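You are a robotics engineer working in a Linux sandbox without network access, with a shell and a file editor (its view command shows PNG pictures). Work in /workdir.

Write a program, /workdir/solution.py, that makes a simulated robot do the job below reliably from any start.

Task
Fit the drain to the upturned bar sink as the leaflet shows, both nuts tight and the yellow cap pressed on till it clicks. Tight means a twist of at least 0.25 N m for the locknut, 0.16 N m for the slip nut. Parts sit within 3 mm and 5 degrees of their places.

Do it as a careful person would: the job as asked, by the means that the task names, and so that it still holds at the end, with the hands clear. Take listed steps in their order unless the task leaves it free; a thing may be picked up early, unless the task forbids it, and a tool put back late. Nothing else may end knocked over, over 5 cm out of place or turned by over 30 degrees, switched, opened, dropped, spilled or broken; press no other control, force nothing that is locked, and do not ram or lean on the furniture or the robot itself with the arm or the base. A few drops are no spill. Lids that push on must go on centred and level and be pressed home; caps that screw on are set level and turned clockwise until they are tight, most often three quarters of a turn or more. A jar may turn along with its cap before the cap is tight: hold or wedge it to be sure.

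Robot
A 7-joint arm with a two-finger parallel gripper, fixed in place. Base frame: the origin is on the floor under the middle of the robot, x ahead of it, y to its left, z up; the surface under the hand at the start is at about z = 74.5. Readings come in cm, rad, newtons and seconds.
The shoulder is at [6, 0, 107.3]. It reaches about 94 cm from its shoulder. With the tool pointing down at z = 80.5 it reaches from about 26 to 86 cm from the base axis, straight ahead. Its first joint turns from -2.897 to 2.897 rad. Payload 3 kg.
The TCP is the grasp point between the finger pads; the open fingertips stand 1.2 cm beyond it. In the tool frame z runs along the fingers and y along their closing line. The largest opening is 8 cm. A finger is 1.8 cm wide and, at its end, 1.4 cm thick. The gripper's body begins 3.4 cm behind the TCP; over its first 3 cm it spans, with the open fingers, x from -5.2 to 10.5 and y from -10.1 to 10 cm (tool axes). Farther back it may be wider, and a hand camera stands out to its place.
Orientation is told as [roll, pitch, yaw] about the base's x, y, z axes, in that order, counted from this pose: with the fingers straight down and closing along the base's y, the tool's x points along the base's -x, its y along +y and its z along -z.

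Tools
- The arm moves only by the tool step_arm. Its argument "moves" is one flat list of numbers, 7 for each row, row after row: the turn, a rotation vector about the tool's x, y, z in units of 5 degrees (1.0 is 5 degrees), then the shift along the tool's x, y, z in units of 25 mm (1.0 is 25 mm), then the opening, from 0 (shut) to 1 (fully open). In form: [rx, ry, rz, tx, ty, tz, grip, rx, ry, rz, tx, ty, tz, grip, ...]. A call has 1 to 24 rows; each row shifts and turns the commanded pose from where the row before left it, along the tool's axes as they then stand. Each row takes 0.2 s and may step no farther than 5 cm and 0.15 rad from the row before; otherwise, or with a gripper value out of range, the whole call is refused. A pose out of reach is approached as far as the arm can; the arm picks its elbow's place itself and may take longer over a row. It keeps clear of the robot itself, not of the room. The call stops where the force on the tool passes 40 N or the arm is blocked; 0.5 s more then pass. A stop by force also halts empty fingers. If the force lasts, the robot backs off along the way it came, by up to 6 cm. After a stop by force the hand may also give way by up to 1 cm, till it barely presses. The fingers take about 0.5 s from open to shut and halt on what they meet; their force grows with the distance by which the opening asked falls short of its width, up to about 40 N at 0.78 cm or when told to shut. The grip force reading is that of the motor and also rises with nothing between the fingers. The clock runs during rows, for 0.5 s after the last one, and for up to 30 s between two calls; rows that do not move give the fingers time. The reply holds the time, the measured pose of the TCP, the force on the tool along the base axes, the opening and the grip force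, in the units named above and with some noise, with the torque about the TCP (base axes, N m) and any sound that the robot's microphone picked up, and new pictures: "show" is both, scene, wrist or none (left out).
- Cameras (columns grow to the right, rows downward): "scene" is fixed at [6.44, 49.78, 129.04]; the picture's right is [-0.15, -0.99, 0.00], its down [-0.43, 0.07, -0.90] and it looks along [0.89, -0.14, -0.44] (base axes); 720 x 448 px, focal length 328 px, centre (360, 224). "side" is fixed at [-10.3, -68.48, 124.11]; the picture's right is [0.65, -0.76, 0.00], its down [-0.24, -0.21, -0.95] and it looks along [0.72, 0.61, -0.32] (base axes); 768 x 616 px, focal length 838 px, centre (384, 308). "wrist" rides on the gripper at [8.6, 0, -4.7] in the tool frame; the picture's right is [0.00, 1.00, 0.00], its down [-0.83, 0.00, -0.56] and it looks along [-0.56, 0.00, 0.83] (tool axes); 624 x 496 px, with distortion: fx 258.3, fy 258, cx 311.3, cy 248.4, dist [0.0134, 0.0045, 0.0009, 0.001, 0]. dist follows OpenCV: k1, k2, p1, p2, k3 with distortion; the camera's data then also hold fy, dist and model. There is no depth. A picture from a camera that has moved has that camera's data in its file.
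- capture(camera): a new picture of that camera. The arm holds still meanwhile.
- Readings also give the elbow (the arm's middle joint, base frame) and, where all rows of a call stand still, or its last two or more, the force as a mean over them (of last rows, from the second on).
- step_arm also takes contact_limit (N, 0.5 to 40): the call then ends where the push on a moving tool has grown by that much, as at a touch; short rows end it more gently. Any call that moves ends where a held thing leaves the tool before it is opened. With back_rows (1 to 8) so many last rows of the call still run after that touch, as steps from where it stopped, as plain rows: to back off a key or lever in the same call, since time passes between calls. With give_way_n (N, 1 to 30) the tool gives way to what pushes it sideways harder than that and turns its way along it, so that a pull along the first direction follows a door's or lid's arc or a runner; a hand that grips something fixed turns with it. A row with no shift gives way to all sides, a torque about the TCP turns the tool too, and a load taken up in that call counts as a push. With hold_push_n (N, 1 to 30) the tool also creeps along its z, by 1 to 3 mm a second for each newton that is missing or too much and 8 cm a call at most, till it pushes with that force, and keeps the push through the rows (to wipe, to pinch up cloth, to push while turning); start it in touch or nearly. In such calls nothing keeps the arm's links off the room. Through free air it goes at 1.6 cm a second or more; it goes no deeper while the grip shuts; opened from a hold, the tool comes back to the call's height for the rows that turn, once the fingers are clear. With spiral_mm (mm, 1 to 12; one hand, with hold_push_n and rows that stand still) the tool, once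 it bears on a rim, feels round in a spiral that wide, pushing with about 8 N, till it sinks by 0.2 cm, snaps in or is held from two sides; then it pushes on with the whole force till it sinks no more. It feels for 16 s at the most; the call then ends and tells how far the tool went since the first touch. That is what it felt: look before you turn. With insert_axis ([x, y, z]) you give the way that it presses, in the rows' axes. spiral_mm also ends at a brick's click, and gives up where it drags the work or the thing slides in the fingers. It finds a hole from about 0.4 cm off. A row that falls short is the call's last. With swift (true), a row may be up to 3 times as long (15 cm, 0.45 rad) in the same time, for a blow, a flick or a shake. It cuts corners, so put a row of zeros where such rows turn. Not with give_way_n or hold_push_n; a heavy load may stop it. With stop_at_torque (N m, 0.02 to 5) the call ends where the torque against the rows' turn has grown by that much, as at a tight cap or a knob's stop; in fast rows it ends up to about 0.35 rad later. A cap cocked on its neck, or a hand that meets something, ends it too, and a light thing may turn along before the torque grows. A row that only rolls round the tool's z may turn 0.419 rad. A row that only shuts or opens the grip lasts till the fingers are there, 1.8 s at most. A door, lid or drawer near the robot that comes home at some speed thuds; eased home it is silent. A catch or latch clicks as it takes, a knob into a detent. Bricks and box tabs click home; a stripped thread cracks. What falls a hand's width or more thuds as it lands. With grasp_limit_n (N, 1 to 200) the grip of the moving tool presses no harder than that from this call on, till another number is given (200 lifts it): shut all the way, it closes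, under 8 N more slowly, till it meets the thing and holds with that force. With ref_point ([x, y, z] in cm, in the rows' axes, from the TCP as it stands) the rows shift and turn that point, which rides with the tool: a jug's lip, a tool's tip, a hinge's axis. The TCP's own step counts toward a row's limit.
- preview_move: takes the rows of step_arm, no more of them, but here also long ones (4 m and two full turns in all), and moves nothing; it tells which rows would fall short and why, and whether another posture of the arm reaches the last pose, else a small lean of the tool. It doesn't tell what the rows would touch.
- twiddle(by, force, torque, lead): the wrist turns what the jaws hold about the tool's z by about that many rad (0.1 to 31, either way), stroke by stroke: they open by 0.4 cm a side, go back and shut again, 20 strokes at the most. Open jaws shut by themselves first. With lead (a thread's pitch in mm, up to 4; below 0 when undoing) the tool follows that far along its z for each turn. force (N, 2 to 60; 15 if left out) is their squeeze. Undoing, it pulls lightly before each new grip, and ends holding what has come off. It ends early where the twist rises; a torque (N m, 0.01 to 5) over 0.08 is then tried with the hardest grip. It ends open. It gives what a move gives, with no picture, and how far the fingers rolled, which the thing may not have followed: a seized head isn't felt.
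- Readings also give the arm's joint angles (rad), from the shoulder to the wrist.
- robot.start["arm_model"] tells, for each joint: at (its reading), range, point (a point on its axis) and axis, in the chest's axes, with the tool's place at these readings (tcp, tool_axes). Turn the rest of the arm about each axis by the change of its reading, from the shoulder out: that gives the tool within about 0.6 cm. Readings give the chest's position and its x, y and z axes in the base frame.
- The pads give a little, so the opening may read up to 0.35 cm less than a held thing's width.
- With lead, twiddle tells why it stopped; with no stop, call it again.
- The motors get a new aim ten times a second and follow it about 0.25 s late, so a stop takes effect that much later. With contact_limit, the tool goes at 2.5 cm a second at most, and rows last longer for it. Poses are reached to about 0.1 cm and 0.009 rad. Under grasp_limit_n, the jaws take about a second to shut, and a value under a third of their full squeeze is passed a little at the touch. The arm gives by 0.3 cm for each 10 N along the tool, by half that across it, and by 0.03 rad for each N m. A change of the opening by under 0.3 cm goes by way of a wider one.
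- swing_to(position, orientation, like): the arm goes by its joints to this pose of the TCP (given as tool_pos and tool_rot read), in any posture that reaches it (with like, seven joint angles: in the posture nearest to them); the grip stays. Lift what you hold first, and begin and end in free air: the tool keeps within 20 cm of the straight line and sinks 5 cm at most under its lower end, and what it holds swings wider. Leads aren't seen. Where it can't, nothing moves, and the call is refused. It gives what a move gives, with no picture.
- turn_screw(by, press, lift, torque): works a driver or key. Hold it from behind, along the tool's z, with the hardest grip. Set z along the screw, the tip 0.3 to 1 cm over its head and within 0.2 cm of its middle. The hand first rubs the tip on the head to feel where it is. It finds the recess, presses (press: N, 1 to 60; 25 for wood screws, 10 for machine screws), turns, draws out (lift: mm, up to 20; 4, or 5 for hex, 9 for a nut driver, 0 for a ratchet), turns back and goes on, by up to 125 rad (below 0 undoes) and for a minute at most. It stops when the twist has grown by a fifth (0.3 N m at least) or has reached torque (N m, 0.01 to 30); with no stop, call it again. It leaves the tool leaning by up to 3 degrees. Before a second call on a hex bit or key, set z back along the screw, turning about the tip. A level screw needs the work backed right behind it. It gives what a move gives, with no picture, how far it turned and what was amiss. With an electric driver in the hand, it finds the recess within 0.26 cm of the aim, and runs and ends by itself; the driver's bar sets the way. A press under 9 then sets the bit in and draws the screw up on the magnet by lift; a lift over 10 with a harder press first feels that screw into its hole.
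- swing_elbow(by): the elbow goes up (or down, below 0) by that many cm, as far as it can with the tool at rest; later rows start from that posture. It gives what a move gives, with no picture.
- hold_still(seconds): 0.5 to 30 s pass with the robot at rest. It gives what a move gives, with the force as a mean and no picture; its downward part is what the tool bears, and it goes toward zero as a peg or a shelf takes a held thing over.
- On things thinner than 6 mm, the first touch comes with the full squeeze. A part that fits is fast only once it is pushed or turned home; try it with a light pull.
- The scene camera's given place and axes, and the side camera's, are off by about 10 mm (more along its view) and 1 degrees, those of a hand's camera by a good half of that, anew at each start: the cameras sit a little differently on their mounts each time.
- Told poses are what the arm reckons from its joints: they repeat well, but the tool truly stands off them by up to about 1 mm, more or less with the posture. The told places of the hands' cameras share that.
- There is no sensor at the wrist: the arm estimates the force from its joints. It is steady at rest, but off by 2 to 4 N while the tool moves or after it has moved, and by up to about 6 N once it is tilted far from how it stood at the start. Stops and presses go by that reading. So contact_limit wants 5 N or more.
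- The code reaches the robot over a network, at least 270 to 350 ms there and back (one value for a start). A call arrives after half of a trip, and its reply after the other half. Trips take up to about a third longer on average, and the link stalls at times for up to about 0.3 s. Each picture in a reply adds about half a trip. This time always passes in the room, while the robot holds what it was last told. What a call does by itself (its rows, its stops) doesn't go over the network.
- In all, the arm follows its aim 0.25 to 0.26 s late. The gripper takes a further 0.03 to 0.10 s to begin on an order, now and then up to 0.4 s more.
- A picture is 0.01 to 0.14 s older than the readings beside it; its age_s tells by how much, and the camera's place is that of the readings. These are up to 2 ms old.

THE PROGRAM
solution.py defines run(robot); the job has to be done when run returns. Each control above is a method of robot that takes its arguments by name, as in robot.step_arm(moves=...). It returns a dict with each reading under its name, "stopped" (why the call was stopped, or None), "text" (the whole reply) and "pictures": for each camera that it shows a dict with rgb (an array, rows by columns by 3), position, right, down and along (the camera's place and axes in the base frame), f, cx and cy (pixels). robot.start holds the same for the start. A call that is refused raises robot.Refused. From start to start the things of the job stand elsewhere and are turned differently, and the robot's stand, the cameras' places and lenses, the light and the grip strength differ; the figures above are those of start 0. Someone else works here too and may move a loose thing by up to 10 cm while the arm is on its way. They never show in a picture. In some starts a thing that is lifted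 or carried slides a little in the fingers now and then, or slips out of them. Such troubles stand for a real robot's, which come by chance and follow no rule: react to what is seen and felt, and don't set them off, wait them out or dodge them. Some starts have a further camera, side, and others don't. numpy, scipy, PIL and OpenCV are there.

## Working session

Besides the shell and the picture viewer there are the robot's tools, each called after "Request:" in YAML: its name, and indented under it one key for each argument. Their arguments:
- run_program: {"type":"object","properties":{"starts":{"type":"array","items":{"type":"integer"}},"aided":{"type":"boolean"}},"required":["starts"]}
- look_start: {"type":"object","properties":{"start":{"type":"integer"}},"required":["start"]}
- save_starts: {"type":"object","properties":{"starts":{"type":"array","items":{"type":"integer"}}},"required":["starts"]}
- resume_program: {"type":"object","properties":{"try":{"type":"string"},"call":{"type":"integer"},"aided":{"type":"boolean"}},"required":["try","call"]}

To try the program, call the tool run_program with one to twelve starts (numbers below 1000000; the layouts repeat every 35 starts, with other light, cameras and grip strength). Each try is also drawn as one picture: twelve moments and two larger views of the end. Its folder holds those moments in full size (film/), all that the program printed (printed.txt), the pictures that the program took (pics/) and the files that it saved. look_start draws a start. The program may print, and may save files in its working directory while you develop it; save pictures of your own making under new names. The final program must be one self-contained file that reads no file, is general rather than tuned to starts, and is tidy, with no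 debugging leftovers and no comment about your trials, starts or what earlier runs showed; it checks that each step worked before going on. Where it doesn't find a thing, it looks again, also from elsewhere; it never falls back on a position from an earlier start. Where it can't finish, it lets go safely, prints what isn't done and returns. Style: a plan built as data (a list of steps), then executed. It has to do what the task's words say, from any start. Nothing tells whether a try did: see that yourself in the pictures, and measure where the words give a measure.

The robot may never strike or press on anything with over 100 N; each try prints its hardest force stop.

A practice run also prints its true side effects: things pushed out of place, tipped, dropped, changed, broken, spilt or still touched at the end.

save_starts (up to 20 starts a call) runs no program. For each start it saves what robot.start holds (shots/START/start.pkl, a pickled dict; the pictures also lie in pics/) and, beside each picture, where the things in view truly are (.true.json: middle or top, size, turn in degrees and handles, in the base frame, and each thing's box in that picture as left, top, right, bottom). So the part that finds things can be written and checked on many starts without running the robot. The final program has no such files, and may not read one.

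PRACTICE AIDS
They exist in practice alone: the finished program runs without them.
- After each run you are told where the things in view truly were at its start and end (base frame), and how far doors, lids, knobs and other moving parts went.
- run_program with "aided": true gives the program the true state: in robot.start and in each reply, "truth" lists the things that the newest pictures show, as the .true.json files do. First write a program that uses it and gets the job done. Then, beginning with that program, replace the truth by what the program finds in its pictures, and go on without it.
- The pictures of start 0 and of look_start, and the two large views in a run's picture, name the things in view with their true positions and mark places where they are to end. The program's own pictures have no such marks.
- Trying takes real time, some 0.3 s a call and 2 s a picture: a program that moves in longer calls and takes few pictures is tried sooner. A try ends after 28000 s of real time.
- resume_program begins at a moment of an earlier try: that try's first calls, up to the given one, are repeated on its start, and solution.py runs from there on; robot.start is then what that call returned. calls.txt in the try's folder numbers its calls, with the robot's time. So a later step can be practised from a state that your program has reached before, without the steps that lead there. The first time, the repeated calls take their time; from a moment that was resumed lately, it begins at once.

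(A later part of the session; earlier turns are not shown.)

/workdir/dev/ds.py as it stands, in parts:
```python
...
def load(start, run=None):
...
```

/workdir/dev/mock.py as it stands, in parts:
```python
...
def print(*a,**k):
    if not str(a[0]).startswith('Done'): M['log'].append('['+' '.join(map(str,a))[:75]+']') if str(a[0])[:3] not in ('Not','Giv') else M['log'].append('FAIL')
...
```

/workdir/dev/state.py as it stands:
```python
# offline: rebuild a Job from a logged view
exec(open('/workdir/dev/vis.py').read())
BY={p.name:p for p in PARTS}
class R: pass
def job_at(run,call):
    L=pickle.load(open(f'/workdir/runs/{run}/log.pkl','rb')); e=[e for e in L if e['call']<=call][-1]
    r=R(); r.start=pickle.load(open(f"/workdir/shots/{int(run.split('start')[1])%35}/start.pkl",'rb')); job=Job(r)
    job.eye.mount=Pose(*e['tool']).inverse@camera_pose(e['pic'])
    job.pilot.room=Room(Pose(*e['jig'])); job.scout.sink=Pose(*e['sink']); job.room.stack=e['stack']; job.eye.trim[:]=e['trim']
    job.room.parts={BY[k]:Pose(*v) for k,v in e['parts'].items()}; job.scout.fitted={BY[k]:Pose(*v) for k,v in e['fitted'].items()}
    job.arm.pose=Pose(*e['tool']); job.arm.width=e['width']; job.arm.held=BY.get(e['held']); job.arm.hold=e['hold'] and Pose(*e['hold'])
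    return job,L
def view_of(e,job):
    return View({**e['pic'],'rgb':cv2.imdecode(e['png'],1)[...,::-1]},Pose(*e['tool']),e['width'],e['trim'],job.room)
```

```bash
cd /workdir; cat src/j_hand.py
```

```text
# ---------------------------------------------------------------- taking and laying down

WALL = 2.58                              # from the gasket's middle to that of its wall
SLANTS = (0, 12, -12, 24, -24, 36, 48, -36, 60, -48, 72, 84, -60, -72, -84, *range(96, 265, 12))


@dataclass(frozen=True)
class Grasp:
    """A part between the fingers: its pose in the tool's frame has its y along the closing line."""
    tool: Pose
    hold: Pose
    opening: float
    slant: float                         # of the tool against the part's axis, in degrees
    shallow: bool                        # the fingertips stand on what the part lies on
    leeway: float
    cost: float


class Hand:
    """Chooses grasps, takes parts up and lays them down."""

    def __init__(self, eye):
        self.eye, self.pilot, self.arm = eye, eye.pilot, eye.arm
        self.gripped = None              # the hold when the fingers shut, or after the part last slid

    @property
    def room(self):
        return self.pilot.room

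    def grasp_at(self, part, pose, yaw, slant, side):
        """The deepest grasp from this direction, or None."""
        pinch = Pose(np.array([0, side, part.pinch]), DOWN @ turn(Y * deg(slant)))
        pinch = pose @ Pose(np.zeros(3), turn(Z * deg(yaw))) @ pinch
        if pinch.axis[2] > -0.3 or not self.pilot.leeway(pinch.back(TIP)):
            return None
        for spare in (0.8,) if side else (2.2, 1.2, 0.7):
            opening = min(8.0, part.width + spare)
            fingers = np.vstack([*finger_points(opening), *finger_points(part.width)])
            for depth in np.arange(part.depth, -0.16, -0.08):
                tool = pinch.back(TIP - depth)
                if self.room.gap(tool(fingers), part) > (-0.06 if part.thin else 0.1):
                    break
            else:
                continue
            beside = min(1.0, self.room.gap(tool.back(1.0)(fingers), part))
            above = min(self.room.gap(tool.back(d)(hand_points(opening)), part) for d in (2.5, 5))
            body = min(1.5, above, self.room.gap(tool(HAND), part))
            if body > 0.5:
                leeway = min(4.0, self.pilot.leeway(tool), self.pilot.leeway(tool.back(5)))
                cost = (4 * (part.depth - depth) - beside - body - 0.3 * spare + 3 / max(leeway, 0.1)
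                        + 0.12 * norm(rotvec(self.arm.pose.R.T @ tool.R)))
                alike = pose @ Pose(np.zeros(3), turn(Z * deg(60 * round(yaw / 60) if part.flats else yaw)))
                return Grasp(tool, tool.inverse @ alike, opening, slant, part.thin and depth < 0.35, leeway, cost)
        return None

    def best_grasp(self, part, pose, yaws, slants, leeway):
        sides = (-WALL, WALL) if part is GASKET else (0,)
        grasps = filter(None, (self.grasp_at(part, pose, *way) for way in grid(yaws, slants, sides)))
        return min((grasp for grasp in grasps if grasp.leeway > leeway), key=lambda grasp: grasp.cost, default=None)

    def tilt_left(self, part, slant):
        """How near to upright a part that is held at this slant can be laid on flat ground, in degrees."""
        hold = Pose(Z * part.pinch, DOWN @ turn(Y * deg(slant))).back(TIP - min(part.depth, 0.8)).inverse
        for tilt in sorted(range(-180, 180, 12), key=abs):
            tool = Pose(np.zeros(3), DOWN @ turn(Y * deg(slant + tilt)))
            if tool.axis[2] < -0.1 and tool(HAND)[:, 2].min() > tool(hold(part.hull))[:, 2].min() + 0.6:
                return tilt
        return 180

    def choose(self, part, pose, slants=SLANTS):
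        """The best grasp that the arm reaches, straight if it can be; or None."""
        for slant in sorted(slants, key=lambda slant: abs(self.tilt_left(part, slant))):
            grasp = self.best_grasp(part, pose, range(0, 360, 60 if part.flats else 15), [slant], 1.3)
            if grasp:
                return grasp
        if part is GASKET or slants is not SLANTS:
            return None
        by_the_tips = replace(part, pinch=max(part.pinch, part.height - 0.9), depth=0.1, width=2 * part.radius)
        with self.room.supposing(without=[part]):
            return self.best_grasp(by_the_tips, pose, range(0, 360, 10), range(6, 73, 6), 0.7)

    def is_handy(self, part, pose):
        """Whether the part, alone there, can be taken straight even when the tailpiece stands on the drain."""
        with self.room.supposing(without=PARTS, stack=SEATS[CAP].entry):
            return self.choose(part, pose, slants=(0,)) is not None

    def way_to(self, part, pose):
        """The best grasp, and the neighbour that has to go first to make room for it; each may be None."""
        others = {other: place for other, place in self.room.parts.items()
                  if other is not part and not other.thin and norm(place.p - pose.p) < 20}
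        for slants in ((0,), SLANTS):
            for other in (None, *sorted(others, key=lambda other: norm(others[other].p - pose.p))):
                with self.room.supposing(without=[other]):
                    grasp = self.choose(part, pose, slants)
                if grasp and (not other or self.choose(other, others[other], slants)):
                    return grasp, other
        return None, None

    def take(self, part, grasp):
        """Go to the part, see that it is still there, grip it and lift it a little."""
        arm = self.arm
        self.pilot.travel(grasp.tool.back(5))
        arm.grip(grasp.opening, rest=1)
        seen = fit([self.eye.shoot()], part, grasp.tool @ grasp.hold,
                   (0.2, 0.2, 0.04, 0.015, 0.015, 0.03), (8, 5, 3, 2, 2))
        if seen.quality < 0.4:
            raise Setback(f"the {part.name} is no longer where it was seen")
        goal = grasp.tool.shifted(seen.pose(part.middle) - (grasp.tool @ grasp.hold)(part.middle))
        hold = goal.inverse @ seen.pose
        arm.settle(goal.back(TIP + 0.4 - hold(part.hull)[:, 2].min()))
        self.descend(goal, grasp.shallow)
        hold = arm.pose.inverse @ seen.pose
        if part is GASKET and grasp.shallow:
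            arm.nudge(0.05 * goal.axis)
            arm.grip(0.4, part.force, rest=4)
        else:
            arm.grip(0, part.force, rest=5)
        if not part.width - 0.35 < arm.width < part.width + 1.0:
            arm.grip(grasp.opening)
            raise Setback(f"the fingers missed the {part.name}")
        self.gripped = Pose(hold.p * [1, 0, 1] + grasp.hold.p * Y, hold.R)
        arm.held, arm.hold = part, self.gripped
        del self.room.parts[part]

    def descend(self, goal, to_touch):
        """Creep down along the tool, to the goal or to the ground just under it."""
        for _ in range(3):
            touched = self.arm.feel(goal.back(-0.25 if to_touch else 0))
            left = (goal.p - self.arm.pose.p) @ goal.axis
            if not touched or left < 0.2:
                return
        raise Setback("the fingers met something on their way down")

    def lift(self, height=4.0):
        self.arm.go(self.arm.pose.shifted(Z * 0.8), step=0.4)
        self.arm.go(self.arm.pose.shifted(Z * (height - 0.8)), step=1.6)

    def measure(self, view):
        """See how the part now sits in the fingers."""
        arm, part = self.arm, self.arm.held
        guess, spread = view.tool @ self.gripped, (0.2, 0.04, 0.12, 0.01, 0.03, 0.01)
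        if part is GASKET:
            spread = (0.3, 0.15, 0.2, 0.1, 0.1, 0.01)
        found = fit([view], part, guess, spread, (8, 5, 3, 2, 2))
        if found.quality < 0.7:
            rough = home_in([view], part, guess, (0.4, 0.05, 0.4, spread[3], 0.2, 0), (10, 7, 5, 3, 2, 1))
            slid = fit([view], part, rough, spread)
            if slid.quality > found.quality + 0.2:
                found, self.gripped = slid, view.tool.inverse @ slid.pose
        if found.quality < 0.35 or arm.width < part.width - 0.35:
            raise Setback(f"the {part.name} is not in the fingers as it should be")
        arm.hold = view.tool.inverse @ found.pose

    @property
    def slant(self):
        """Of the tool against the held part's axis, in degrees."""
        return math.degrees(math.atan2(self.arm.hold.axis[0], -self.arm.hold.axis[2]))

    def holding_at(self, foot, tilt=0):
        """A tool pose in reach that has the held part there, with little turn of the wrist; or None."""
        attitudes = [turn(Z * deg(yaw)) @ DOWN @ turn(Y * deg(self.slant + tilt)) for yaw in range(0, 360, 15)]
        for attitude in sorted(attitudes, key=lambda attitude: norm(rotvec(self.arm.pose.R.T @ attitude))):
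            tool = Pose(foot - attitude @ self.arm.hold.p, attitude)
            if self.room.gap(tool(HAND)) > 0.5 and self.pilot.reaches(tool, tool.shifted(Z * 5)):
                return tool
        return None

    def free_spots(self, part, for_grasp=None):
        """Level places near the jig with room round them, the nearest and easiest first."""
        spots = self.room.jig(grid(np.arange(-20, 11, 2.0), np.arange(-28, 29, 2.0), [0]))
        spots[:, 2] = self.room.ground(spots[:, :2])
        rim = self.room.ground(spots[:, None, :2] + circle(part.radius + 1.5, 0, 0.7)[0][:, :2])
        spots = spots[(rim == spots[:, 2:]).all(1) & (spots[:, 2] < PEG)]
        crowding = np.maximum(8 - self.room.gaps(spots + Z * 8), 0)
        for other, pose in self.room.parts.items():
            crowding += np.maximum(11 - np.linalg.norm(spots - pose(other.middle), axis=1), 0)
        for point in (for_grasp.tool.back(d).p for d in (0, 6, 12)) if for_grasp else ():
            crowding += np.maximum(14 - np.linalg.norm(spots - point, axis=1), 0)
        reach = np.linalg.norm((spots - self.arm.chain.shoulder)[:, :2], axis=1)
        cost = (np.linalg.norm(spots - self.arm.pose.p, axis=1) + 8 * crowding
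                + 3 * np.maximum(reach - 68, 0) + 3 * np.maximum(42 - reach, 0))
        return spots[np.argsort(cost)]

    def lay_down(self, for_grasp=None):
        """Lay the held part on a free spot, as upright as the hand allows, and out of that grasp's way."""
        arm, part = self.arm, self.arm.held
        first, more = self.tilt_left(part, self.slant), -math.copysign(12, self.slant)
        for tilt in (first, first + more, first + 2 * more):
            lowest = (part.hull @ turn(Y * deg(tilt)).T)[:, 2].min()
            for spot in self.free_spots(part, for_grasp)[:40]:
                tool = self.holding_at(spot - Z * lowest, tilt)
                if tool and self.is_handy(part, Pose(spot)):
                    self.pilot.travel(tool.shifted(Z * 4))
                    with suppress(Setback):
                        self.measure(self.eye.shoot())
                    points = np.vstack([arm.hold(part.hull), *finger_points(arm.width)])
                    goal = arm.pose.shifted(Z * (spot[2] - arm.pose(points)[:, 2].min()))
                    arm.go(goal.shifted(Z * 0.8), step=1.5)
                    arm.feel(goal.shifted(-Z * 0.15))
                    return self.let_go()
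        raise Failure(f"there is no place to lay the {part.name} down")

    def lean_gasket(self):
        """Shift the barely held gasket onto a step, where it leans and can be taken deeply."""
        arm, room = self.arm, self.room
        middle = (arm.pose @ arm.hold).p
        steps = [(u + 3.9 * math.cos(a), v + 3.9 * math.sin(a), PEG + 0.15)
                 for u, v in PEGS[:1] for a in np.radians(np.arange(30, 211, 5))]
        steps += [(u, v, BOARD) for u in (-14.9, 14.9) for v in range(-28, 29, 2) if abs(v) > 17]
        steps += [(u, v, BOARD) for u in range(-10, 11, 2) for v in (-32.4, 32.4)]
        places = room.jig(np.array(steps))
        sideways = np.abs((places - middle) @ arm.pose.R[:, 1])
        cost = np.linalg.norm(places - middle, axis=1) + sideways / 4 - 3 * np.minimum(room.gaps(places + 5 * Z), 4)
        goal = arm.pose.shifted(places[cost.argmin()] - middle)
        arm.go(arm.pose.shifted(Z * 0.4), step=0.2)
        if norm(goal.p - arm.pose.p) < 4.5:
            arm.go(goal.at_height(arm.pose.p[2]), step=1.0)
            arm.go(goal.shifted(-Z * 0.25), step=0.25)
        else:
            self.lift(2.0)
            self.pilot.travel(goal.shifted(Z * 2.0))
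            arm.feel(goal)
        self.let_go()

    def let_go(self, back=5.0):
        """Open the fingers, and draw them away."""
        arm, part = self.arm, self.arm.held
        self.room.parts[part] = arm.pose @ arm.hold
        arm.grip(1.6 if part is GASKET else min(8.0, arm.width + 1.8), rest=3)
        arm.held = None
        arm.go(arm.pose.back(1.5), step=0.75)
        arm.go(arm.pose.back(back - 1.5), step=2.5)
        arm.grip(8.0, rest=0)
```

```bash
cd /workdir; cat src/k_job.py dev/harness.py
```

```text
# ---------------------------------------------------------------- the job

HOPS = ((0, 0), (0, 0), (0.12, 0), (-0.12, 0), (0, 0.12), (0, -0.12), (0.24, 0), (-0.24, 0))


class Job:
    """The steps of the leaflet.  Each checks its result, and raises Setback if it is amiss."""

    def __init__(self, robot):
        self.arm = Arm(robot)
        self.pilot = Pilot(self.arm)
        self.eye = Eye(self.pilot)
        self.scout = Scout(self.eye)
        self.hand = Hand(self.eye)
        self.clicks_before_cap = 0

    @property
    def room(self):
        return self.pilot.room

    def find_sink(self):
        self.scout.find_sink()

    def find_parts(self):
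        self.scout.find_parts()

    def take(self, part, pose):
        """Take the part and return the grasp; or None, after laying aside a neighbour that was in the way."""
        grasp, neighbour = self.hand.way_to(part, pose)
        if not grasp:
            raise Setback(f"the {part.name} lies where the hand cannot take it")
        if not neighbour:
            self.hand.take(part, grasp)
            return grasp
        its_grasp = self.hand.choose(neighbour, self.scout.locate(neighbour))
        if its_grasp:
            self.hand.take(neighbour, its_grasp)
            self.hand.lift()
            self.hand.lay_down(for_grasp=grasp)
        return None

    def bring_near(self, part):
        """Lay a part where it can still be taken straight when the tailpiece stands on the drain."""
        for _ in range(3):
            pose = self.room.parts.get(part) or self.scout.locate(part)
            if self.hand.is_handy(part, pose if pose.axis[2] > 0 else upended(part, pose)):
                return
            pose = self.scout.locate(part)
            if self.hand.way_to(part, pose)[0] and self.take(part, pose):
                self.hand.lift()
                self.hand.lay_down()

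    def is_seated(self, part, pose):
        seat = SEATS[part]
        return (norm((pose(part.middle) - self.scout.sink.p)[:2]) < seat.off
                and pose.p[2] < seat.rest + seat.play and angle(pose.axis, Z) < seat.tilt)

    def put_on(self, part):
        """Fetch the part, straighten it out on the way if need be, and set it on the drain."""
        self.scout.fitted.pop(part, None)
        for _ in range(8):
            pose = self.scout.locate(part)
            if self.is_seated(part, pose):
                return self.note_fitted(part, pose)
            grasp = self.take(part, pose)
            if not grasp:
                continue
            if part is GASKET and grasp.shallow and pose.p[2] < SINK - 1:
                self.hand.lean_gasket()
                continue
            self.hand.lift(4.0 + (self.room.stack - pose.p[2] if self.room.on_axis(pose.p) else 0))
            if grasp.slant:
                self.hand.lay_down()
            else:
                self.set_on(part)
        raise Setback(f"the {part.name} does not come to sit in its place")

    def note_fitted(self, part, pose):
        del self.room.parts[part]
        self.scout.fitted[part] = self.scout.sink.inverse @ pose
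        self.room.stack = max(self.room.stack, pose.p[2] + part.height)

    def aim(self, view, part):
        """The point on the drain's axis, or on top of the part there, that the held part goes onto."""
        view.blank((view.tool @ self.arm.hold)(part.hull))
        sink, under = self.scout.sink_in(view), SEATS[part].on
        if not under:
            return sink(Z * (DRAIN - SINK))
        if SLIP_NUT in self.scout.fitted:
            view.blank((sink @ self.scout.fitted[SLIP_NUT])(SLIP_NUT.hull))
        guess = sink @ self.scout.fitted[under].at_height(SEATS[under].rest - SINK)
        found = fit([view], under, guess, (0.1, 0.1, 0.03, 0.02, 0.02, 0.01), (6, 4, 3, 2, 2))
        if found.quality < 0.3:
            raise Undone(under)
        return found.pose(Z * under.height)

    def set_on(self, part):
        """Line the held part up over the drain, lower it till it sits and let it go."""
        arm, seat = self.arm, SEATS[part]
        self.clicks_before_cap = arm.clicks
        hover = self.hand.holding_at(self.scout.sink.at_height(seat.entry + 3).p)
        if not hover:
            raise Setback("the hand cannot get over the drain")
        self.pilot.travel(hover)
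        for _ in range(4):
            view = self.eye.shoot()
            self.hand.measure(view)
            target, held = self.aim(view, part), view.tool @ arm.hold
            nominal = seat.entry if seat.on else DRAIN
            level = Pose(np.r_[target[:2], nominal], align(held.axis, Z) @ held.R) @ arm.hold.inverse
            if norm(level.p + 3 * Z - view.tool.p) > 0.6 or angle(held.axis, Z) > deg(4):
                arm.settle(level.shifted(3 * Z))
                continue
            if self.lower(part, level):
                self.hand.let_go(back=max(5.0, seat.entry + 4 - arm.pose.p[2]))
                self.room.parts[part] = Pose(np.r_[target[:2], seat.rest], (level @ arm.hold).R)
                return
            arm.go(level.shifted(3 * Z), step=1.0)
        raise Setback(f"the {part.name} does not go on")

    def lower(self, part, level):
        """Lower the held part to where it is let go; if it catches, lift it and try a little to the side."""
        arm, seat = self.arm, SEATS[part]
        height = level.p[2] + 0.7
        for hop in HOPS:
            tool = level @ Pose(np.r_[hop, 0])
            arm.settle(tool.at_height(height))
            arm.feel(tool.shifted(Z * (seat.let_go - seat.entry - (0 if part is SLIP_NUT else 0.4))))
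            if (arm.pose @ arm.hold).p[2] < seat.let_go + seat.play:
                return True
            height = arm.pose.p[2] + 0.5
        return False

    def over_drain(self, height, attitudes):
        """Bring the open hand over the drain, in the first of the attitudes that it can take there."""
        for attitude in sorted(attitudes, key=lambda attitude: norm(rotvec(self.arm.pose.R.T @ attitude))):
            tool = Pose(self.scout.sink.at_height(height).p, attitude)
            if self.pilot.reaches(tool, tool.shifted(Z * 5)):
                self.pilot.travel(tool.at_height(self.room.stack + 4))
                return Pose(self.scout.sink_in(self.eye.shoot()).at_height(height).p, attitude)
        raise Setback("the hand cannot get over the drain")

    def look_again(self, part):
        """The pose of a part that was put on."""
        pose = self.scout.inspect(part, self.scout.sink @ self.scout.fitted[part])
        if not pose or not self.is_seated(part, pose):
            raise Undone(part)
        self.note_fitted(part, pose)
        return pose

    def push_down(self, part):
        """Push a ring that hangs on the thread down to its seat, with the tips of the open fingers."""
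        pose = self.scout.sink @ self.scout.fitted[part]
        for _ in range(4):
            if pose.p[2] < SEATS[part].rest + 0.2 and angle(pose.axis, Z) < deg(4):
                return
            high = math.atan2(pose.axis[1], pose.axis[0])
            tool = self.over_drain(SEATS[part].rest + part.height + TIP,
                                   [turn(Z * (high + deg(a))) @ DOWN for a in (90, -90)])
            self.arm.grip(5.05)
            self.arm.settle(tool.at_height(DRAIN + TIP))
            for _ in range(2):
                self.arm.feel(tool.back(-0.1))
            self.arm.go(self.arm.pose.shifted(Z * 0.5))
            self.arm.grip(8.0)
            self.arm.go(tool.at_height(DRAIN + 4))
            pose = self.look_again(part)
        raise Setback(f"the {part.name} does not go down")

    def tighten_locknut(self):
        """Turn it down by its flats until it resists, and see that it is down."""
        arm, pose = self.arm, self.scout.sink @ self.scout.fitted[LOCKNUT]
        level = align(pose.axis, Z) @ pose.R
        tool = self.over_drain(pose.p[2] + 1.45, [level @ turn(Z * deg(a)) @ DOWN for a in range(0, 360, 60)])
        arm.settle(tool.at_height(DRAIN + TIP))
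        self.hand.descend(tool, to_touch=False)
        for _ in range(9):
            reply = arm.read(arm.robot.twiddle(by=math.tau, force=15, torque=0.55, lead=2.0))
            arm.opening = min(8.0, arm.width)
            if "rose to the torque" in reply["text"]:
                break
            arm.go(Pose(tool.at_height(max(arm.pose.p[2], LOCKNUT_HOME + 1.45)).p, align(arm.pose.axis, -Z) @ arm.pose.R))
        arm.grip(8.0)
        arm.go(arm.pose.at_height(DRAIN + 4), step=2.0)
        pose = self.look_again(LOCKNUT)
        if "rose to the torque" not in reply["text"] or pose.p[2] > LOCKNUT_HOME + 0.2:
            raise Setback("the locknut is not down and tight")

    def beside_slip_nut(self, heading):
        """The pose in which the fingers hold the slip nut from the side, pointing that way."""
        middle = self.scout.sink.at_height(SEATS[SLIP_NUT].rest + 0.55).p
        return Pose(middle, turn(Z * (heading + math.pi)) @ DOWN @ turn(Y * deg(70))).back(0.5)

    def stroke(self):
        """The longest clockwise arc of poses in which the hand can go round the slip nut."""
        ahead, arcs = self.arm.chain.bearing(self.scout.sink.p), []
        for first in (100, -22):
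            arcs.append([])
            for heading in range(first, first - 79, -6):
                pose = self.beside_slip_nut(ahead + deg(heading))
                if self.pilot.reaches(pose, pose.back(7)) and self.room.gap(pose(HAND)) > 0.2:
                    arcs[-1].append(pose)
                else:
                    arcs.append([])
        arc = max(arcs, key=len)
        if len(arc) < 5:
            raise Setback("the hand cannot get beside the slip nut")
        return arc

    def regrip_slip_nut(self, arc):
        """Go back with open fingers, and grip one step into the arc, where the joints' friction has turned."""
        self.arm.grip(6.6, rest=1)
        self.arm.follow(self.arm.pose.towards(arc[0]) + arc[:2])
        self.arm.grip(0, 25, rest=3)
        if abs(self.arm.width - SLIP_NUT.width) > 0.35:
            raise Setback("the fingers missed the slip nut")

    def tighten_slip_nut(self):
        """Turn it from the side, stroke by stroke, until it has resisted in three strokes of five."""
        arm, arc, resisted, tight = self.arm, self.stroke(), [], False
        self.pilot.travel(arc[0].back(7))
        arm.grip(6.6, rest=1)
        if arm.follow(arm.pose.towards(arc[0], 0.5), contact_limit=9):
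            raise Setback("the fingers met something beside the slip nut")
        while not tight and len(resisted) * (len(arc) - 2) < 360:
            self.regrip_slip_nut(arc)
            tight = sum(resisted[-5:]) >= 3
            if tight:
                arm.follow(arc[2:10])    # a stop by torque draws the hand back, so the last stroke has none
            else:
                resisted.append(arm.follow(arc[2:9] if any(resisted[-2:]) else arc[2:], stop_at_torque=0.27))
        arm.grip(6.6)
        arm.go(arm.pose.back(7), step=2.0)
        arm.grip(8.0, rest=0)
        if self.look_again(SLIP_NUT).p[2] > SLIP_NUT_HOME + 0.17 or not tight:
            raise Setback("the slip nut is not down and tight")

    def press_cap(self):
        """Press on its middle with the shut fingertips until it clicks."""
        arm, top = self.arm, (self.scout.sink @ self.scout.fitted[CAP])(Z * CAP.height)
        if arm.clicks == self.clicks_before_cap:
            tool = self.over_drain(top[2] + TIP, [turn(Z * deg(a)) @ DOWN for a in range(0, 360, 30)])
            tool = Pose(top + Z * TIP, tool.R)
            arm.grip(0, 10)
            arm.settle(tool.back(0.7))
            arm.feel(tool.back(-0.3))
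            for _ in range(12):
                if arm.clicks > self.clicks_before_cap or arm.reply["ft_force"][2] > 30:
                    break
                arm.nudge(-Z * 0.1, rest=1)
            arm.go(tool.back(4), step=2.0)
            arm.grip(8.0)
            self.look_again(CAP)
        if arm.clicks == self.clicks_before_cap:
            raise Setback("the cap did not click")

    def stand_clear(self):
        bearing = self.arm.chain.bearing(self.arm.pose.p)
        heading = turn(Z * bearing)
        self.pilot.travel(Pose(self.arm.chain.shoulder + heading @ [42, 0, 8], heading @ DOWN))

    def recover(self):
        """After a setback: draw the hand out, and lay down what it still holds."""
        arm = self.arm
        if not self.room:
            return
        with suppress(Setback):
            arm.nudge(rest=3)
        if arm.held and arm.width < arm.held.width - 0.35:
            lost = arm.pose @ arm.hold
            spot = lost.p[:2]
            rest = SEATS[arm.held].rest if self.room.on_axis(lost.p) else self.room.ground(spot)
            self.room.parts[arm.held] = Pose(np.r_[spot, rest], align(lost.axis, Z) @ lost.R)
            arm.held = None
        for _ in range(6):
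            leaning = self.room.gap(arm.chain.links(arm.joints)) < LINK + 1.5
            if self.room.gap(arm.pose(self.pilot.body())) > 2.0 and not leaning:
                break
            arm.go(arm.pose.shifted(Z * 2) if arm.held or leaning else arm.pose.back(2), step=1.0)
        if arm.held:
            self.hand.lay_down()
        arm.grip(8.0, rest=0)


PLAN = [
    ("find the sink", Job.find_sink),
    ("find the parts", Job.find_parts),
    ("have the slip nut within reach", Job.bring_near, SLIP_NUT),
    ("have the cap within reach", Job.bring_near, CAP),
    ("put the rubber gasket on", Job.put_on, GASKET),
    ("have the gasket lie flat", Job.push_down, GASKET),
    ("put the friction ring on", Job.put_on, FRICTION_RING),
    ("have the friction ring lie flat", Job.push_down, FRICTION_RING),
    ("put the locknut on", Job.put_on, LOCKNUT),
    ("tighten the locknut", Job.tighten_locknut),
    ("put the flanged washer on", Job.put_on, WASHER),
    ("stand the tailpiece on", Job.put_on, TAILPIECE),
    ("put the slip nut on", Job.put_on, SLIP_NUT),
    ("tighten the slip nut", Job.tighten_slip_nut),
    ("put the cap on", Job.put_on, CAP),
    ("press the cap till it clicks", Job.press_cap),
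    ("take the hand clear", Job.stand_clear),
]
TRIES = 8                                # for each step


def run(robot):
    job, step, setbacks = Job(robot), 0, [0] * len(PLAN)
    troubled = False
    try:
        while step < len(PLAN):
            title, action, *arguments = PLAN[step]
            try:
                if troubled:
                    job.recover()
                troubled = False
                action(job, *arguments)
                print("Done:", title)
                step += 1
            except (Setback, robot.Refused) as setback:
                print(f"Setback ({title}): {setback}")
                troubled = True
                setbacks[step] += 1
                if setbacks[step] >= TRIES:
                    raise Failure(str(setback))
                if isinstance(setback, Undone):
                    step = [entry[1:] for entry in PLAN].index((Job.put_on, setback.part))
    except Failure as failure:
        print("Giving up:", failure)
        for ending in (job.recover, job.stand_clear):
            try:
                ending()
            except (Setback, Failure, robot.Refused) as setback:
                print("While letting go:", setback)
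        print("Not done:", "; ".join(entry[0] for entry in PLAN[step:]))

# ================= DEV HARNESS =================
import os, pickle, time, sys, traceback, builtins
OUT = open('out.txt', 'w', buffering=1)
DEV = dict(truth={}, calls=0, t=0, views=[], job=None, tag='', states={}, setbacks=0, joints=[])
def say(*a): builtins.print(f"[{DEV['calls']}]", *a, file=OUT)
class Abort(BaseException): pass
pp = lambda p: p and (p.p, p.R)
def print(*a):
    if a[-1] == 'skip': return
    say('##', *a); job = DEV['job']
    if str(a[0]).startswith('Done'):
        DEV['states'][DEV['calls']] = dict(done=a[1], sink=pp(job.scout.sink), jig=pp(job.room.jig), leaflet=pp(job.room.leaflet), stack=job.room.stack, trim=job.eye.trim.copy(), mount=pp(job.eye.mount), start=DEV['start'],
            parts={p.name: pp(x) for p, x in job.room.parts.items()}, fitted={p.name: pp(x) for p, x in job.scout.fitted.items()}, clicked=job.arm.clicks - job.clicks_before_cap)
        pickle.dump(DEV['states'], open('states.pkl', 'wb'))
    else:
        builtins.print(*a); DEV['setbacks'] += 1
        if DEV['setbacks'] > MAX_SETBACKS: raise Abort
MAX_SETBACKS, MAX_TIME, RESUME, EXPERIMENT = 7, 1700, None, None
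def tru(part): return DEV['truth'].get(part.name.replace('yellow', 'test') if part.name != 'sink' else 'bar sink')
def r2(v): return np.round(np.asarray(v, float), 2).tolist()
def versus(part, pose):
    t = tru(part); s = f"{r2(pose(part.middle))} tilt {math.degrees(angle(pose.axis, Z)):.1f}"
    return s + (f" ERR {r2(pose(part.middle) - t['centre'])} truetilt {t['tilt']}" if t else '')
class Spy:
    def __init__(s, robot): s._r = robot; s.start = robot.start; s.Refused = robot.Refused
    def __getattr__(s, name):
        def call(**k):
            r = getattr(s._r, name)(**k); DEV['calls'] += 1
            for t in r.get('truth') or []: DEV['truth'][t['name']] = t
            if name != 'capture':
                DEV['t'] = r['time']
                if r['time'] > MAX_TIME: raise Abort
                job = DEV['job']; q = np.array(r['joint angles']); DEV['joints'].append((DEV['calls'], q, r['tool_pos'], r['tool_rot']))
                if job and job.room and job.room.gap(job.arm.chain.links(q)) < 7.5 or 'out of reach' in r['text']: say('  LINKGAP %.1f' % (job.room.gap(job.arm.chain.links(q)) if job.room else 99), r2(q))
                extra = [l[:110] for l in r['text'].split('\n') if l and not l.startswith(('time', 'tool_', 'ft_force', 'wrist_t', 'width', 'grasp_f', 'joint an', 'elbow', 'chest', 'joints allow', 'stops so far', 'mean force'))]
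                extra = ['TOUCH' if 'changed by as much' in l else l for l in extra]
                if extra or 'grasp_limit_n' in k or name == 'hold_still':
                    say('  .', name[:5], r['tool_pos'], 'F', r['ft_force'], 'Tz', r['wrist_torque'][2], 'w', r['width'], *extra)
            return r
        return call
def wrap(cls, name, after=None, before=None):
    f = getattr(cls, name) if cls else globals()[name]
    def g(*a, **k):
        if before: before(*a, **k)
        r = f(*a, **k)
        if after: after(r, *a, **k)
        return r
    if cls: setattr(cls, name, g)
    else: globals()[name] = g
def keep(v, eye):
    job = DEV['job']; tag = '/'.join(f.name for f in traceback.extract_stack()[-7:-2] if f.name not in ('g', 'look_at', 'shoot'))
    pic = {k: x for k, x in v.picture.items() if k != 'rgb'}
    DEV['views'].append(dict(tag=tag, call=DEV['calls'], pic=pic, tool=pp(v.tool), width=eye.arm.width, png=cv2.imencode('.png', v.rgb[..., ::-1])[1], truth=list(DEV['truth'].values()), trim=eye.trim.copy(),
        held=eye.arm.held and eye.arm.held.name, hold=pp(eye.arm.hold), sink=pp(job.scout.sink), jig=job.room and pp(job.room.jig), stack=job.room and job.room.stack,
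        parts=job.room and {p.name: pp(x) for p, x in job.room.parts.items()}, fitted={p.name: pp(x) for p, x in job.scout.fitted.items()}))
wrap(Eye, 'shoot', keep)
def restore(r, job, robot):
    DEV['job'] = job
    if RESUME:
        e, by = DEV['state'], {p.name: p for p in PARTS}
        job.arm.read(robot._r.start if 'joint angles' in robot._r.start else robot.hold_still(seconds=0.5)); job.eye.mount = Pose(*e['mount']); job.eye.trim[:] = e['trim']
        job.pilot.room = Room(Pose(*e['jig'])); job.scout.sink = Pose(*e['sink']); job.room.leaflet = Pose(*e.get('leaflet', pp(job.room.leaflet))); job.room.stack = e['stack']; job.arm.clicks = e['clicked']; job.clicks_before_cap = 0
        job.room.parts = {by[k]: Pose(*v) for k, v in e['parts'].items()}; job.scout.fitted = {by[k]: Pose(*v) for k, v in e['fitted'].items()}
        for i in range([s[0] for s in PLAN].index(e['done']) + 1): PLAN[i] = ('skip', lambda job: None)
        DEV['calls'] = RESUME[1]
    if EXPERIMENT: EXPERIMENT(job); raise Abort
wrap(Job, '__init__', restore)
wrap(None, 'calibrate', lambda r, v, trim, g: say('calib', len(v), 'q %.2f' % r.quality, r2(r.pose.p), tru(BARE_SINK) and tru(BARE_SINK)['centre'], r2(trim)))
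wrap(None, 'spot_leaflet', lambda r, v, s: say('leaflet', r and (r2(r([26.85, 31, 0])), round(math.degrees(rotvec(r.R)[2]) - 90)), {k: DEV['truth'].get('drain leaflet', {}).get(k) for k in ('centre', 'yaw')}))
wrap(None, 'fit', lambda r, v, p, *a, **k: DEV.update(fit=r))
wrap(None, 'fit_widely', lambda r, v, p, *a, **k: DEV.update(wide=r))
wrap(None, 'candidates', lambda r, v, room, p, s: say('cands', p.name, *[f"| {f.quality:.2f}/{f.evidence:.0f} {versus(p, f.pose)}" for f in r[:2]]))
wrap(Scout, 'inspect', lambda r, s, p, g: say('inspect', p.name, 'q %.2f' % DEV['wide'].quality, versus(p, r) if r else 'NONE ' + versus(p, DEV['wide'].pose)))
wrap(Scout, 'sink_in', lambda r, s, v: say('sink q %.2f' % DEV['fit'].quality, r2(r.p), tru(BARE_SINK) and tru(BARE_SINK)['centre'][:2]))
wrap(Hand, 'take', before=lambda h, p, g: say('take', p.name, r2(g.tool.p), 'slant', g.slant, 'shallow', g.shallow, 'open', round(g.opening, 1), 'tooltilt %.0f' % math.degrees(angle(g.tool.axis, -Z))))
wrap(Hand, 'descend', before=lambda h, g, to_touch: say('recheck q %.2f' % DEV['fit'].quality, r2(g.p)))
wrap(Hand, 'measure', lambda r, h, v: say('hold q %.2f' % DEV['fit'].quality, r2(h.arm.hold.p), r2(h.arm.hold.axis), versus(h.arm.held, v.tool @ h.arm.hold)))
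wrap(Job, 'aim', lambda r, j, v, p: say('aim q %.2f' % DEV['fit'].quality, r2(r)))
wrap(Hand, 'let_go', before=lambda h, **k: say('let go', h.arm.held.name, 'foot', r2((h.arm.pose @ h.arm.hold).p)))
_run = run
def run(robot):
    t0 = time.process_time()
    spy = Spy(robot)
    if RESUME: DEV['state'] = pickle.load(open(f'/workdir/runs/{RESUME[0]}/states.pkl', 'rb'))[RESUME[1]]; spy.start = DEV['state']['start']
    DEV['start'] = {k: v for k, v in spy.start.items() if k != 'pictures'}
    DEV['start']['pictures'] = {'wrist': {k: v for k, v in spy.start['pictures']['wrist'].items() if k != 'rgb'}}
    try: _run(spy)
    except Abort: say('ABORT'); builtins.print('ABORT')
    except Exception: say('CRASH', traceback.format_exc()); builtins.print('CRASH')
    say('END sim %.0f s, cpu %.0f s, pics %d' % (DEV['t'], time.process_time() - t0, len(DEV['views'])))
    pickle.dump(DEV['views'], open('log.pkl', 'wb')); pickle.dump(DEV['joints'], open('joints.pkl', 'wb'))
```

```bash
cd /workdir; cat dev/mk; cat dev/mock.py; cat dev/brief; cat dev/build
```

```text
#!/bin/bash
# dev/mk args...: run the mock on two cores
cd /workdir; export OMP_NUM_THREADS=1 OPENBLAS_NUM_THREADS=1
printf '%s\n' "$@" | timeout 570 xargs -P2 -n3 python3 dev/mock.py > /tmp/mock.txt; sort -n /tmp/mock.txt | cut -c1-${W:-330}
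# kinematic mock of the robot: tests the planning only.  usage: mock.py layout[:seed] ...
exec(open('/workdir/dev/state.py').read())
import builtins, traceback
TR=pickle.load(open('/workdir/dev/truths.pkl','rb'))
M={}
def print(*a,**k):
    if not str(a[0]).startswith('Done'): M['log'].append('['+' '.join(map(str,a))[:75]+']') if str(a[0])[:3] not in ('Not','Giv') else M['log'].append('FAIL')
TRIES=2
class FakeView:
    def __init__(s,tool,eye): s.tool=tool; s.eye=tool@eye.mount; s.screen=None
    def blank(s,p): pass
Eye.shoot=lambda s:(M.update(pics=M['pics']+1),FakeView(s.arm.pose,s))[1]
def fit(views,part,guess,*a):
    if M['job'].arm.held is part or part not in M['true']: return Fit(guess,.9,100)
    t=M['true'][part]; return Fit(guess,.9 if norm(t(part.middle)-guess(part.middle))<1.5 else .1,100)
def fit_widely(views,part,guesses):
    t=M['true'][part]; return Fit(t if min(norm(t(part.middle)-g(part.middle)) for g in guesses)<1.5 else guesses[0],.9,100)
grounded=lambda v,r,p,f:f
def candidates(views,room,part,spots):
    t=M['true'][part]; return [Fit(t,.9,100)] if np.linalg.norm(spots-t(part.middle)[:2],axis=1).min()<1 else []
def find_sink(s): s.settle_on(M['sink']); s.room.leaflet=M['leaflet']
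Scout.find_sink=find_sink; Scout.sink_in=lambda s,v:s.sink
def rest(room,part,xy,att):
    spots=np.array([xy,[xy[0]+60,xy[1]]]); p,R=resting_poses(room,part,spots,att); return Pose(p[0],R[0])
_let=Hand.let_go
def let_go(h,**k):
    part=h.arm.held; p=h.arm.pose@h.arm.hold
    if h.room.on_axis(p.p): p=Pose(p.at_height(SEATS[part].rest).p,align(p.axis,Z)@p.R)
    elif part is GASKET:
        c=h.room.jig([*PEGS[0],0]); d=(p.p-c)*[1,1,0]
        p=Pose(p.at_height(76.25).p,turn(np.cross(Z,unit(d))*deg(11))@align(p.axis,Z)@p.R) if norm(d)<5 else rest(h.room,part,p.p[:2],np.eye(3))
    else:
        tilt=math.degrees(angle(p.axis,Z)); M['log'].append('laid %s t%.0f'%(h.room.jig.inverse(p.p)[:2].round(),tilt))
        lim=math.degrees(math.atan2(part.radius,part.height/2))
        up=Z if tilt<lim else -Z if tilt>180-lim else unit(p.axis*[1,1,0])
        p=rest(h.room,part,p(part.middle)[:2],align(p.axis,up)@p.R)
    M['true'][part]=p; _let(h,**k)
Hand.let_go=let_go
_take=Hand.take
def take(h,part,g):
    M['taking']=part; M['log'].append(part.name.split()[0 if part in(SLIP_NUT,FRICTION_RING) else -1][:4]+(f'/{g.slant:.0f}' if g.slant else '')+('s' if g.shallow else '')+('n' if g.opening-part.width<.75 else '')); _take(h,part,g)
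Hand.take=take
class Robot:
    class Refused(Exception): pass
    def __init__(s,start): s.start=start; s.r=dict(start); s.pose=None; s.t=0
    def reply(s,**k):
        s.t+=.85; return {**s.r,'tool_pos':s.pose.p,'tool_rot':Rotation.from_matrix(s.pose.R@DOWN).as_euler('xyz'),'width':s.w,'stopped':None,'text':'','ft_force':[0,0,0],**k}
    def step_arm(s,moves,**k):
        job=M['job']; s.pose=s.pose or job.arm.pose; rows=np.array(moves).reshape(-1,7); s.t+=.2*len(rows)
        for n,r in enumerate(rows):
            s.pose=s.pose@Pose(r[3:6]*2.5,turn(r[:3]*deg(5)))
            if np.abs(r[:6]).max()>.5 and n%2==0:
                q=job.arm.chain.solve(s.pose,0)
                if q is None: M['noik']+=1
        s.w=max(rows[-1,6]*8,0 if not M.get('taking') else M['taking'].width if rows[-1,6]<.06 else 0)
        if 'stop_at_torque' in k: M['true'][SLIP_NUT]=M['true'][SLIP_NUT].at_height(SLIP_NUT_HOME); return s.reply(stopped='by the amount asked')
        return s.reply(text='heard: snap' if M.get('taking') is CAP and CAP in job.scout.fitted else '')
    def twiddle(s,**k): M['true'][LOCKNUT]=M['true'][LOCKNUT].at_height(LOCKNUT_HOME); return s.reply(text='rose to the torque')
_init=Job.__init__
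def init(j,r): _init(j,r); M['job']=j
Job.__init__=init
def setup(i,seed):
    T=TR[i]; g=T['rubber gasket']; Rj=turn(Z*deg(g['yaw']+90)); jig=Pose((np.array(g['centre'])-Rj@[-7.5,19,0])*[1,1,0],Rj); room=Room(jig); true={}
    t=T.get('drain leaflet'); room.leaflet=(Pose(np.array(t['centre']),turn(Z*deg(t['yaw']+90)))@Pose(np.array([-26.85,-31,0]))).at_height(0) if t else jig
    rnd=np.random.default_rng(seed*100+i)
    for part in PARTS:
        t=T[NAMES[part]]; att=turn(Z*deg(t['yaw']))
        if t['tilt']>60: att=turn(Z*rnd.uniform(0,6.28))@turn(X*math.pi/2)
        true[part]=rest(room,part,t['centre'][:2],att) if not part.thin else Pose(np.array(t['centre'])-part.middle)
        if 3<t['tilt']<60:
            opts=[turn(Rj@[math.cos(w),math.sin(w),0]*deg(t['tilt']))@att for w in np.radians(np.arange(0,360,15))]
            att=min(opts,key=lambda a:lowered(room,part,np.array([t['centre'][:2]]),a)[0]); true[part]=Pose(np.array(t['centre'])-att@part.middle,att)
    note=''
    if seed:
        part=PARTS[rnd.integers(7)]; fallen=seed>=10
        for _ in range(200):
            xy=true[part](part.middle)[:2]+turn(Z*rnd.uniform(0,6.28))[:2,0]*rnd.uniform(5,10)
            if fallen: xy=jig([rnd.uniform(-20,18),rnd.uniform(-34,34),0])[:2]
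            opts=attitudes(part,True) if fallen else []
            att=(opts[0] if rnd.uniform()<.5 else opts[rnd.integers(len(opts))]) if opts else turn(Z*rnd.uniform(0,6.28))
            p=rest(room,part,xy,att); room.parts={k:v for k,v in true.items() if k is not part}
            if (fallen or p.p[2]<78) and min(b.distance(p(part.hull)).min() for b in room.obstacles())>.3 and norm(xy-[6,0])<82 and angle(p.axis,att[:,2])<deg(30): break
        true[part]=p; note=f'<{part.name} {jig.inverse(p(part.middle)).round()} t{math.degrees(angle(p.axis,Z)):.0f}>'
    M.clear(); M.update(log=[note],true=true,sink=jig.at_height(SINK),pics=0,noik=0,leaflet=room.leaflet)
if __name__=='__main__':
  for a in sys.argv[1:]:
    i,seed=map(int,(a+':0').split(':')[:2]); setup(i,seed); t0=time.process_time()
    r=Robot(pickle.load(open(f'/workdir/shots/{i}/start.pkl','rb')))
    try: run(r)
    except Exception: M['log'].append(traceback.format_exc())
    log=[x for k,x in enumerate(M['log']) if k==0 or x!=M['log'][k-1]]
    builtins.print(a,' '.join(log).replace('gasks gask fric lock wash tail slip cap','.')[:700],f"| {r.t:.0f}s pics {M['pics']} noik {M['noik']} cpu {time.process_time()-t0:.0f}",flush=True)
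#!/bin/bash
# dev/brief run_dir...: one line per try with the calls spent in each step and the takes
for d in "$@"; do python3 - $d <<'PY'
import sys,re
out=[];last=0;ev=[]
for l in open(sys.argv[1]+'/out.txt'):
    m=re.match(r'\[(\d+)\] (.*)',l)
    if not m: continue
    c,t=int(m[1]),m[2]
    if t.startswith('take '):
        s=re.search(r'slant (\S+) shallow (\S+)',t); ev.append(t.split('[')[0].split()[-1][:4]+('/'+s[1] if s[1]!='0' else '')+('s' if s[2]=='True' else ''))
    elif t.startswith('inspect') and 'NONE' in t: ev.append('?')
    elif t.startswith('## Setback'): ev.append('!'+t.split('): ')[1][:28].replace(' ','_'))
    elif t.startswith('## Done'):
        if c>last: out.append(f"{t.split()[2][:3]}.{t.split()[-1][:4] if t.split()[-1] not in('on','flat','reach','nut') else t.split()[4][:4]}:{c-last}"+(f"({' '.join(ev)})" if len(ev)>1+('rubber' in t) else ''))
        last=c;ev=[]
    elif t.startswith(('END','ABORT','CRASH','## Giving')): out.append((f"({' '.join(ev)})" if ev else '')+t[:45]); ev=[]
print(sys.argv[1].split('/')[-1],' '.join(out)[:900])
PY
done
#!/bin/bash
# dev/build [final|extra files]: concatenate src into solution.py, with the harness unless "final"
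cd /workdir; if [ "$1" = final ]; then cat src/*.py > solution.py; else cat src/*.py dev/harness.py "$@" > solution.py; fi; python3 -m py_compile solution.py && wc -l solution.py; rm -rf __pycache__
```

```bash
cd /workdir; grep -n "friction" runs/033_start51/out.txt | head -20; W=190 dev/sec 033_start51 "have the gasket lie flat" "put the friction ring on" all | head -50
```

```text
4:[28] cands friction ring | 0.87/398 [26.05, 78.54, 76.52] tilt 1.5 ERR [-0.15, 0.04, -0.08] truetilt 0
53:[123] inspect friction ring q 0.87 [26.09, 78.51, 76.55] tilt 0.4 ERR [-0.11, 0.01, -0.05] truetilt 0
54:[123] take friction ring [25.81, 78.51, 77.19] slant 24 shallow False open 8.0 tooltilt 24
59:[139] let go friction ring foot [11.29, 65.1, 75.17]
62:[147] inspect friction ring q 0.95 [11.17, 65.22, 74.56] tilt 0.0 ERR [-0.03, 0.02, -0.04] truetilt 0
63:[147] take friction ring [11.17, 65.22, 75.66] slant 0 shallow True open 8.0 tooltilt 0
67:[157] ## Setback (put the friction ring on): the arm was stopped: stopped in row 1: the force on the tool passed its limit at 40 N (the readings are from after the stop); the commanded pose is now the measured one
69:[165] inspect friction ring q 0.94 [11.1, 65.42, 74.55] tilt 0.0 ERR [-0.1, 0.02, -0.05] truetilt 0
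70:[165] take friction ring [11.1, 65.42, 75.65] slant 0 shallow True open 8.0 tooltilt 0
78:[184] let go friction ring foot [38.14, 63.69, 86.74]
83:[192] inspect friction ring q 0.74 [38.13, 63.7, 86.84] tilt 1.0 ERR [-0.07, -0.0, -0.06] truetilt 0
84:[192] ## Done: put the friction ring on
85:[192] ## Done: have the friction ring lie flat
[119] ## Done: have the gasket lie flat
[123] inspect friction ring q 0.87 [26.09, 78.51, 76.55] tilt 0.4 ERR [-0.11, 0.01, -0.05] truetilt 0
[123] take friction ring [25.81, 78.51, 77.19] slant 24 shallow False open 8.0 tooltilt 24
[125]   . [23.76, 78.44, 81.78] F [-1.3, -0.6, -0.8] Tz -0.02 w 8.0
[131] recheck q 0.87 [25.82, 78.52, 77.18]
[133]   . [25.77, 78.5, 77.24] F [-2.7, -0.7, -0.7] Tz 0.03 w 5.78
[137] hold q 0.85 [0.07, 0.05, 0.92] [0.4, 0.0, -0.91] [11.16, 65.19, 78.45] tilt 0.3 ERR [-0.04, -0.01, -0.05] truetilt 0
[139] let go friction ring foot [11.29, 65.1, 75.17]
[140]   . [10.83, 65.15, 75.99] F [-5.3, -1.6, -1.3] Tz -0.02 w 7.58
[143]   . [8.89, 65.18, 80.34] F [-1.9, 1.7, -0.3] Tz -0.28 w 7.98
[147] inspect friction ring q 0.95 [11.17, 65.22, 74.56] tilt 0.0 ERR [-0.03, 0.02, -0.04] truetilt 0
[147] take friction ring [11.17, 65.22, 75.66] slant 0 shallow True open 8.0 tooltilt 0
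[149]   . [11.16, 65.17, 80.71] F [-0.5, 0.3, 0.3] Tz -0.16 w 7.98
[155] recheck q 0.82 [11.16, 65.24, 75.64]
[157]   . [11.12, 65.34, 75.7] F [-2.3, -0.6, -0.6] Tz -0.08 w 6.99 row 1: the force on the tool passed its limit at 40 N (the readings are from after the stop); the c
[157] ## Setback (put the friction ring on): the arm was stopped: row 1: the force on the tool passed its limit at 40 N (the readings are from after the stop); 
```

```bash
cd /workdir; time W=260 dev/mk $(for s in 1 2; do for i in $(seq 0 34); do echo $i:$s; done; done) | grep -E "FAIL|Setback|Trace" 
```

```text
4:2 <locknut [13. 13. 77.] t15> slip/24 laid [ -2. -20.] t0 gasks gask fric [Setback (put the locknut on): the locknut lies where the hand cannot take i] FAIL | 194s pics 29 noik 0 cpu 10
8:1 <friction ring [ 3. 25. 76.] t0> cap/-12 laid [ -8. -20.] t0 gasks gask fric/12s laid [-18.  24.] t0 frics lock wash tail/36 laid [-18. -28.] t0 tail [Setback (put the slip nut on): the slip nut lies where the hand cannot take] FAIL | 443s pics 64 noik 0 c
8:2 <tailpiece [  5. -25.  80.] t0> cap/-12 laid [ -8. -20.] t0 gasks gask fric lock wash/24 laid [-18. -28.] t0 wash tail/12 laid [-18. -26.] t0 tail [Setback (put the slip nut on): the slip nut lies where the hand cannot take] FAIL | 449s pics 64 noik 0 cpu 
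24:2 <locknut [-3. 24. 76.] t0> cap/24 laid [ -2. -26.] t0 gasks [Setback (put the rubber gasket on): the rubber gasket does not come to sit ] gasks [Setback (put the rubber gasket on): the rubber gasket does not come to sit ] FAIL | 443s pics 58 noik 0 cpu 11
29:2 <rubber gasket [-13.  14.  77.] t15> cap/12 laid [-18. -16.] t0 gasks [Setback (put the rubber gasket on): the rubber gasket does not come to sit ] gasks [Setback (put the rubber gasket on): the rubber gasket does not come to sit ] FAIL | 468s pics 58 noi
33:2 <friction ring [ 8. 15. 77.] t15> gasks gask [Setback (put the friction ring on): the friction ring lies where the hand c] FAIL | 109s pics 19 noik 0 cpu 15
34:2 <rubber gasket [-14.  21.  76.] t22> gask/12s gasks [Setback (put the rubber gasket on): the rubber gasket does not come to sit ] gasks [Setback (put the rubber gasket on): the rubber gasket does not come to sit ] FAIL | 408s pics 54 noik 0 cpu 9
real	7m51.647s
user	15m24.192s
sys	0m3.660s
```

```bash
cd /workdir; cat dev/state.py; python3 - <<'E'
import pickle,numpy as np
TR=pickle.load(open('dev/truths.pkl','rb'))
for k,t in TR[8].items(): print(k,t['centre'],t.get('yaw'),t.get('tilt'))
E
ls shots/8 shots/8/pics; ls runs/033_start51; cat runs/033_start51/printed.txt | tail -5
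```

```text
# offline: rebuild a Job from a logged view
exec(open('/workdir/dev/vis.py').read())
BY={p.name:p for p in PARTS}
class R: pass
def job_at(run,call):
    L=pickle.load(open(f'/workdir/runs/{run}/log.pkl','rb')); e=[e for e in L if e['call']<=call][-1]
    r=R(); r.start=pickle.load(open(f"/workdir/shots/{int(run.split('start')[1])%35}/start.pkl",'rb')); job=Job(r)
    job.eye.mount=Pose(*e['tool']).inverse@camera_pose(e['pic'])
    job.pilot.room=Room(Pose(*e['jig'])); job.scout.sink=Pose(*e['sink']); job.room.stack=e['stack']; job.eye.trim[:]=e['trim']
    job.room.parts={BY[k]:Pose(*v) for k,v in e['parts'].items()}; job.scout.fitted={BY[k]:Pose(*v) for k,v in e['fitted'].items()}
    job.arm.pose=Pose(*e['tool']); job.arm.width=e['width']; job.arm.held=BY.get(e['held']); job.arm.hold=e['hold'] and Pose(*e['hold'])
    return job,L
def view_of(e,job):
    return View({**e['pic'],'rgb':cv2.imdecode(e['png'],1)[...,::-1]},Pose(*e['tool']),e['width'],e['trim'],job.room)
rubber gasket [37.1, 61.2, 76.6] -45.0 0
flanged washer [76.9, 32.7, 76.3] 62.0 0
tailpiece [85.0, 41.3, 79.9] -172.0 0
locknut [32.8, 72.7, 76.2] 145.0 0
slip nut [76.9, 50.8, 76.6] 38.0 0
test cap [65.3, 40.3, 76.5] 145.0 0
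bar sink [55.9, 53.0, 82.9] -45.0 0
sink jig board [55.9, 53.0, 75.7] -45.0 0
friction ring [43.8, 67.9, 76.6] -45.0 0
drain leaflet [54.4, 92.2, 87.8] -43.0 0
shots/8:
pics
start.pkl

shots/8/pics:
000_scene.json
000_scene.png
000_scene.true.json
000_side.json
000_side.png
000_side.true.json
000_wrist.json
000_wrist.png
000_wrist.true.json
calls.txt
film
film.png
joints.pkl
log.pkl
out.txt
pics
printed.txt
solution.py
states.pkl
Setback (put the friction ring on): the arm was stopped: stopped in row 1: the force on the tool passed its limit at 40 N (the readings are from after the stop); the commanded pose is now the measured one
```

Request:
look_start:
  start: 8

```text
time: 0.0
tool_pos: [41.22, 19.25, 116.45]
tool_rot: [0.0, 0.002, 0.0]
ft_force: [0.0, 0.0, 0.0]
wrist_torque: [0.0, 0.0, 0.0]
width: 8.01
grasp_force: 0.0
joint angles: [0.468, -0.499, 0.026, 2.328, 0.014, 1.312, 0.489]
elbow: [-1.1, -3.4, 138.98]
chest position: [-0.0, 0.01, 107.32]
chest axes: [[1.0, 0.0, 0.0], [0.0, 1.0, 0.0], [0.0, 0.0, 1.0]]
pictures: runs/034_start8/pics/000_scene.png, runs/034_start8/pics/000_wrist.png, runs/034_start8/pics/000_side.png
```

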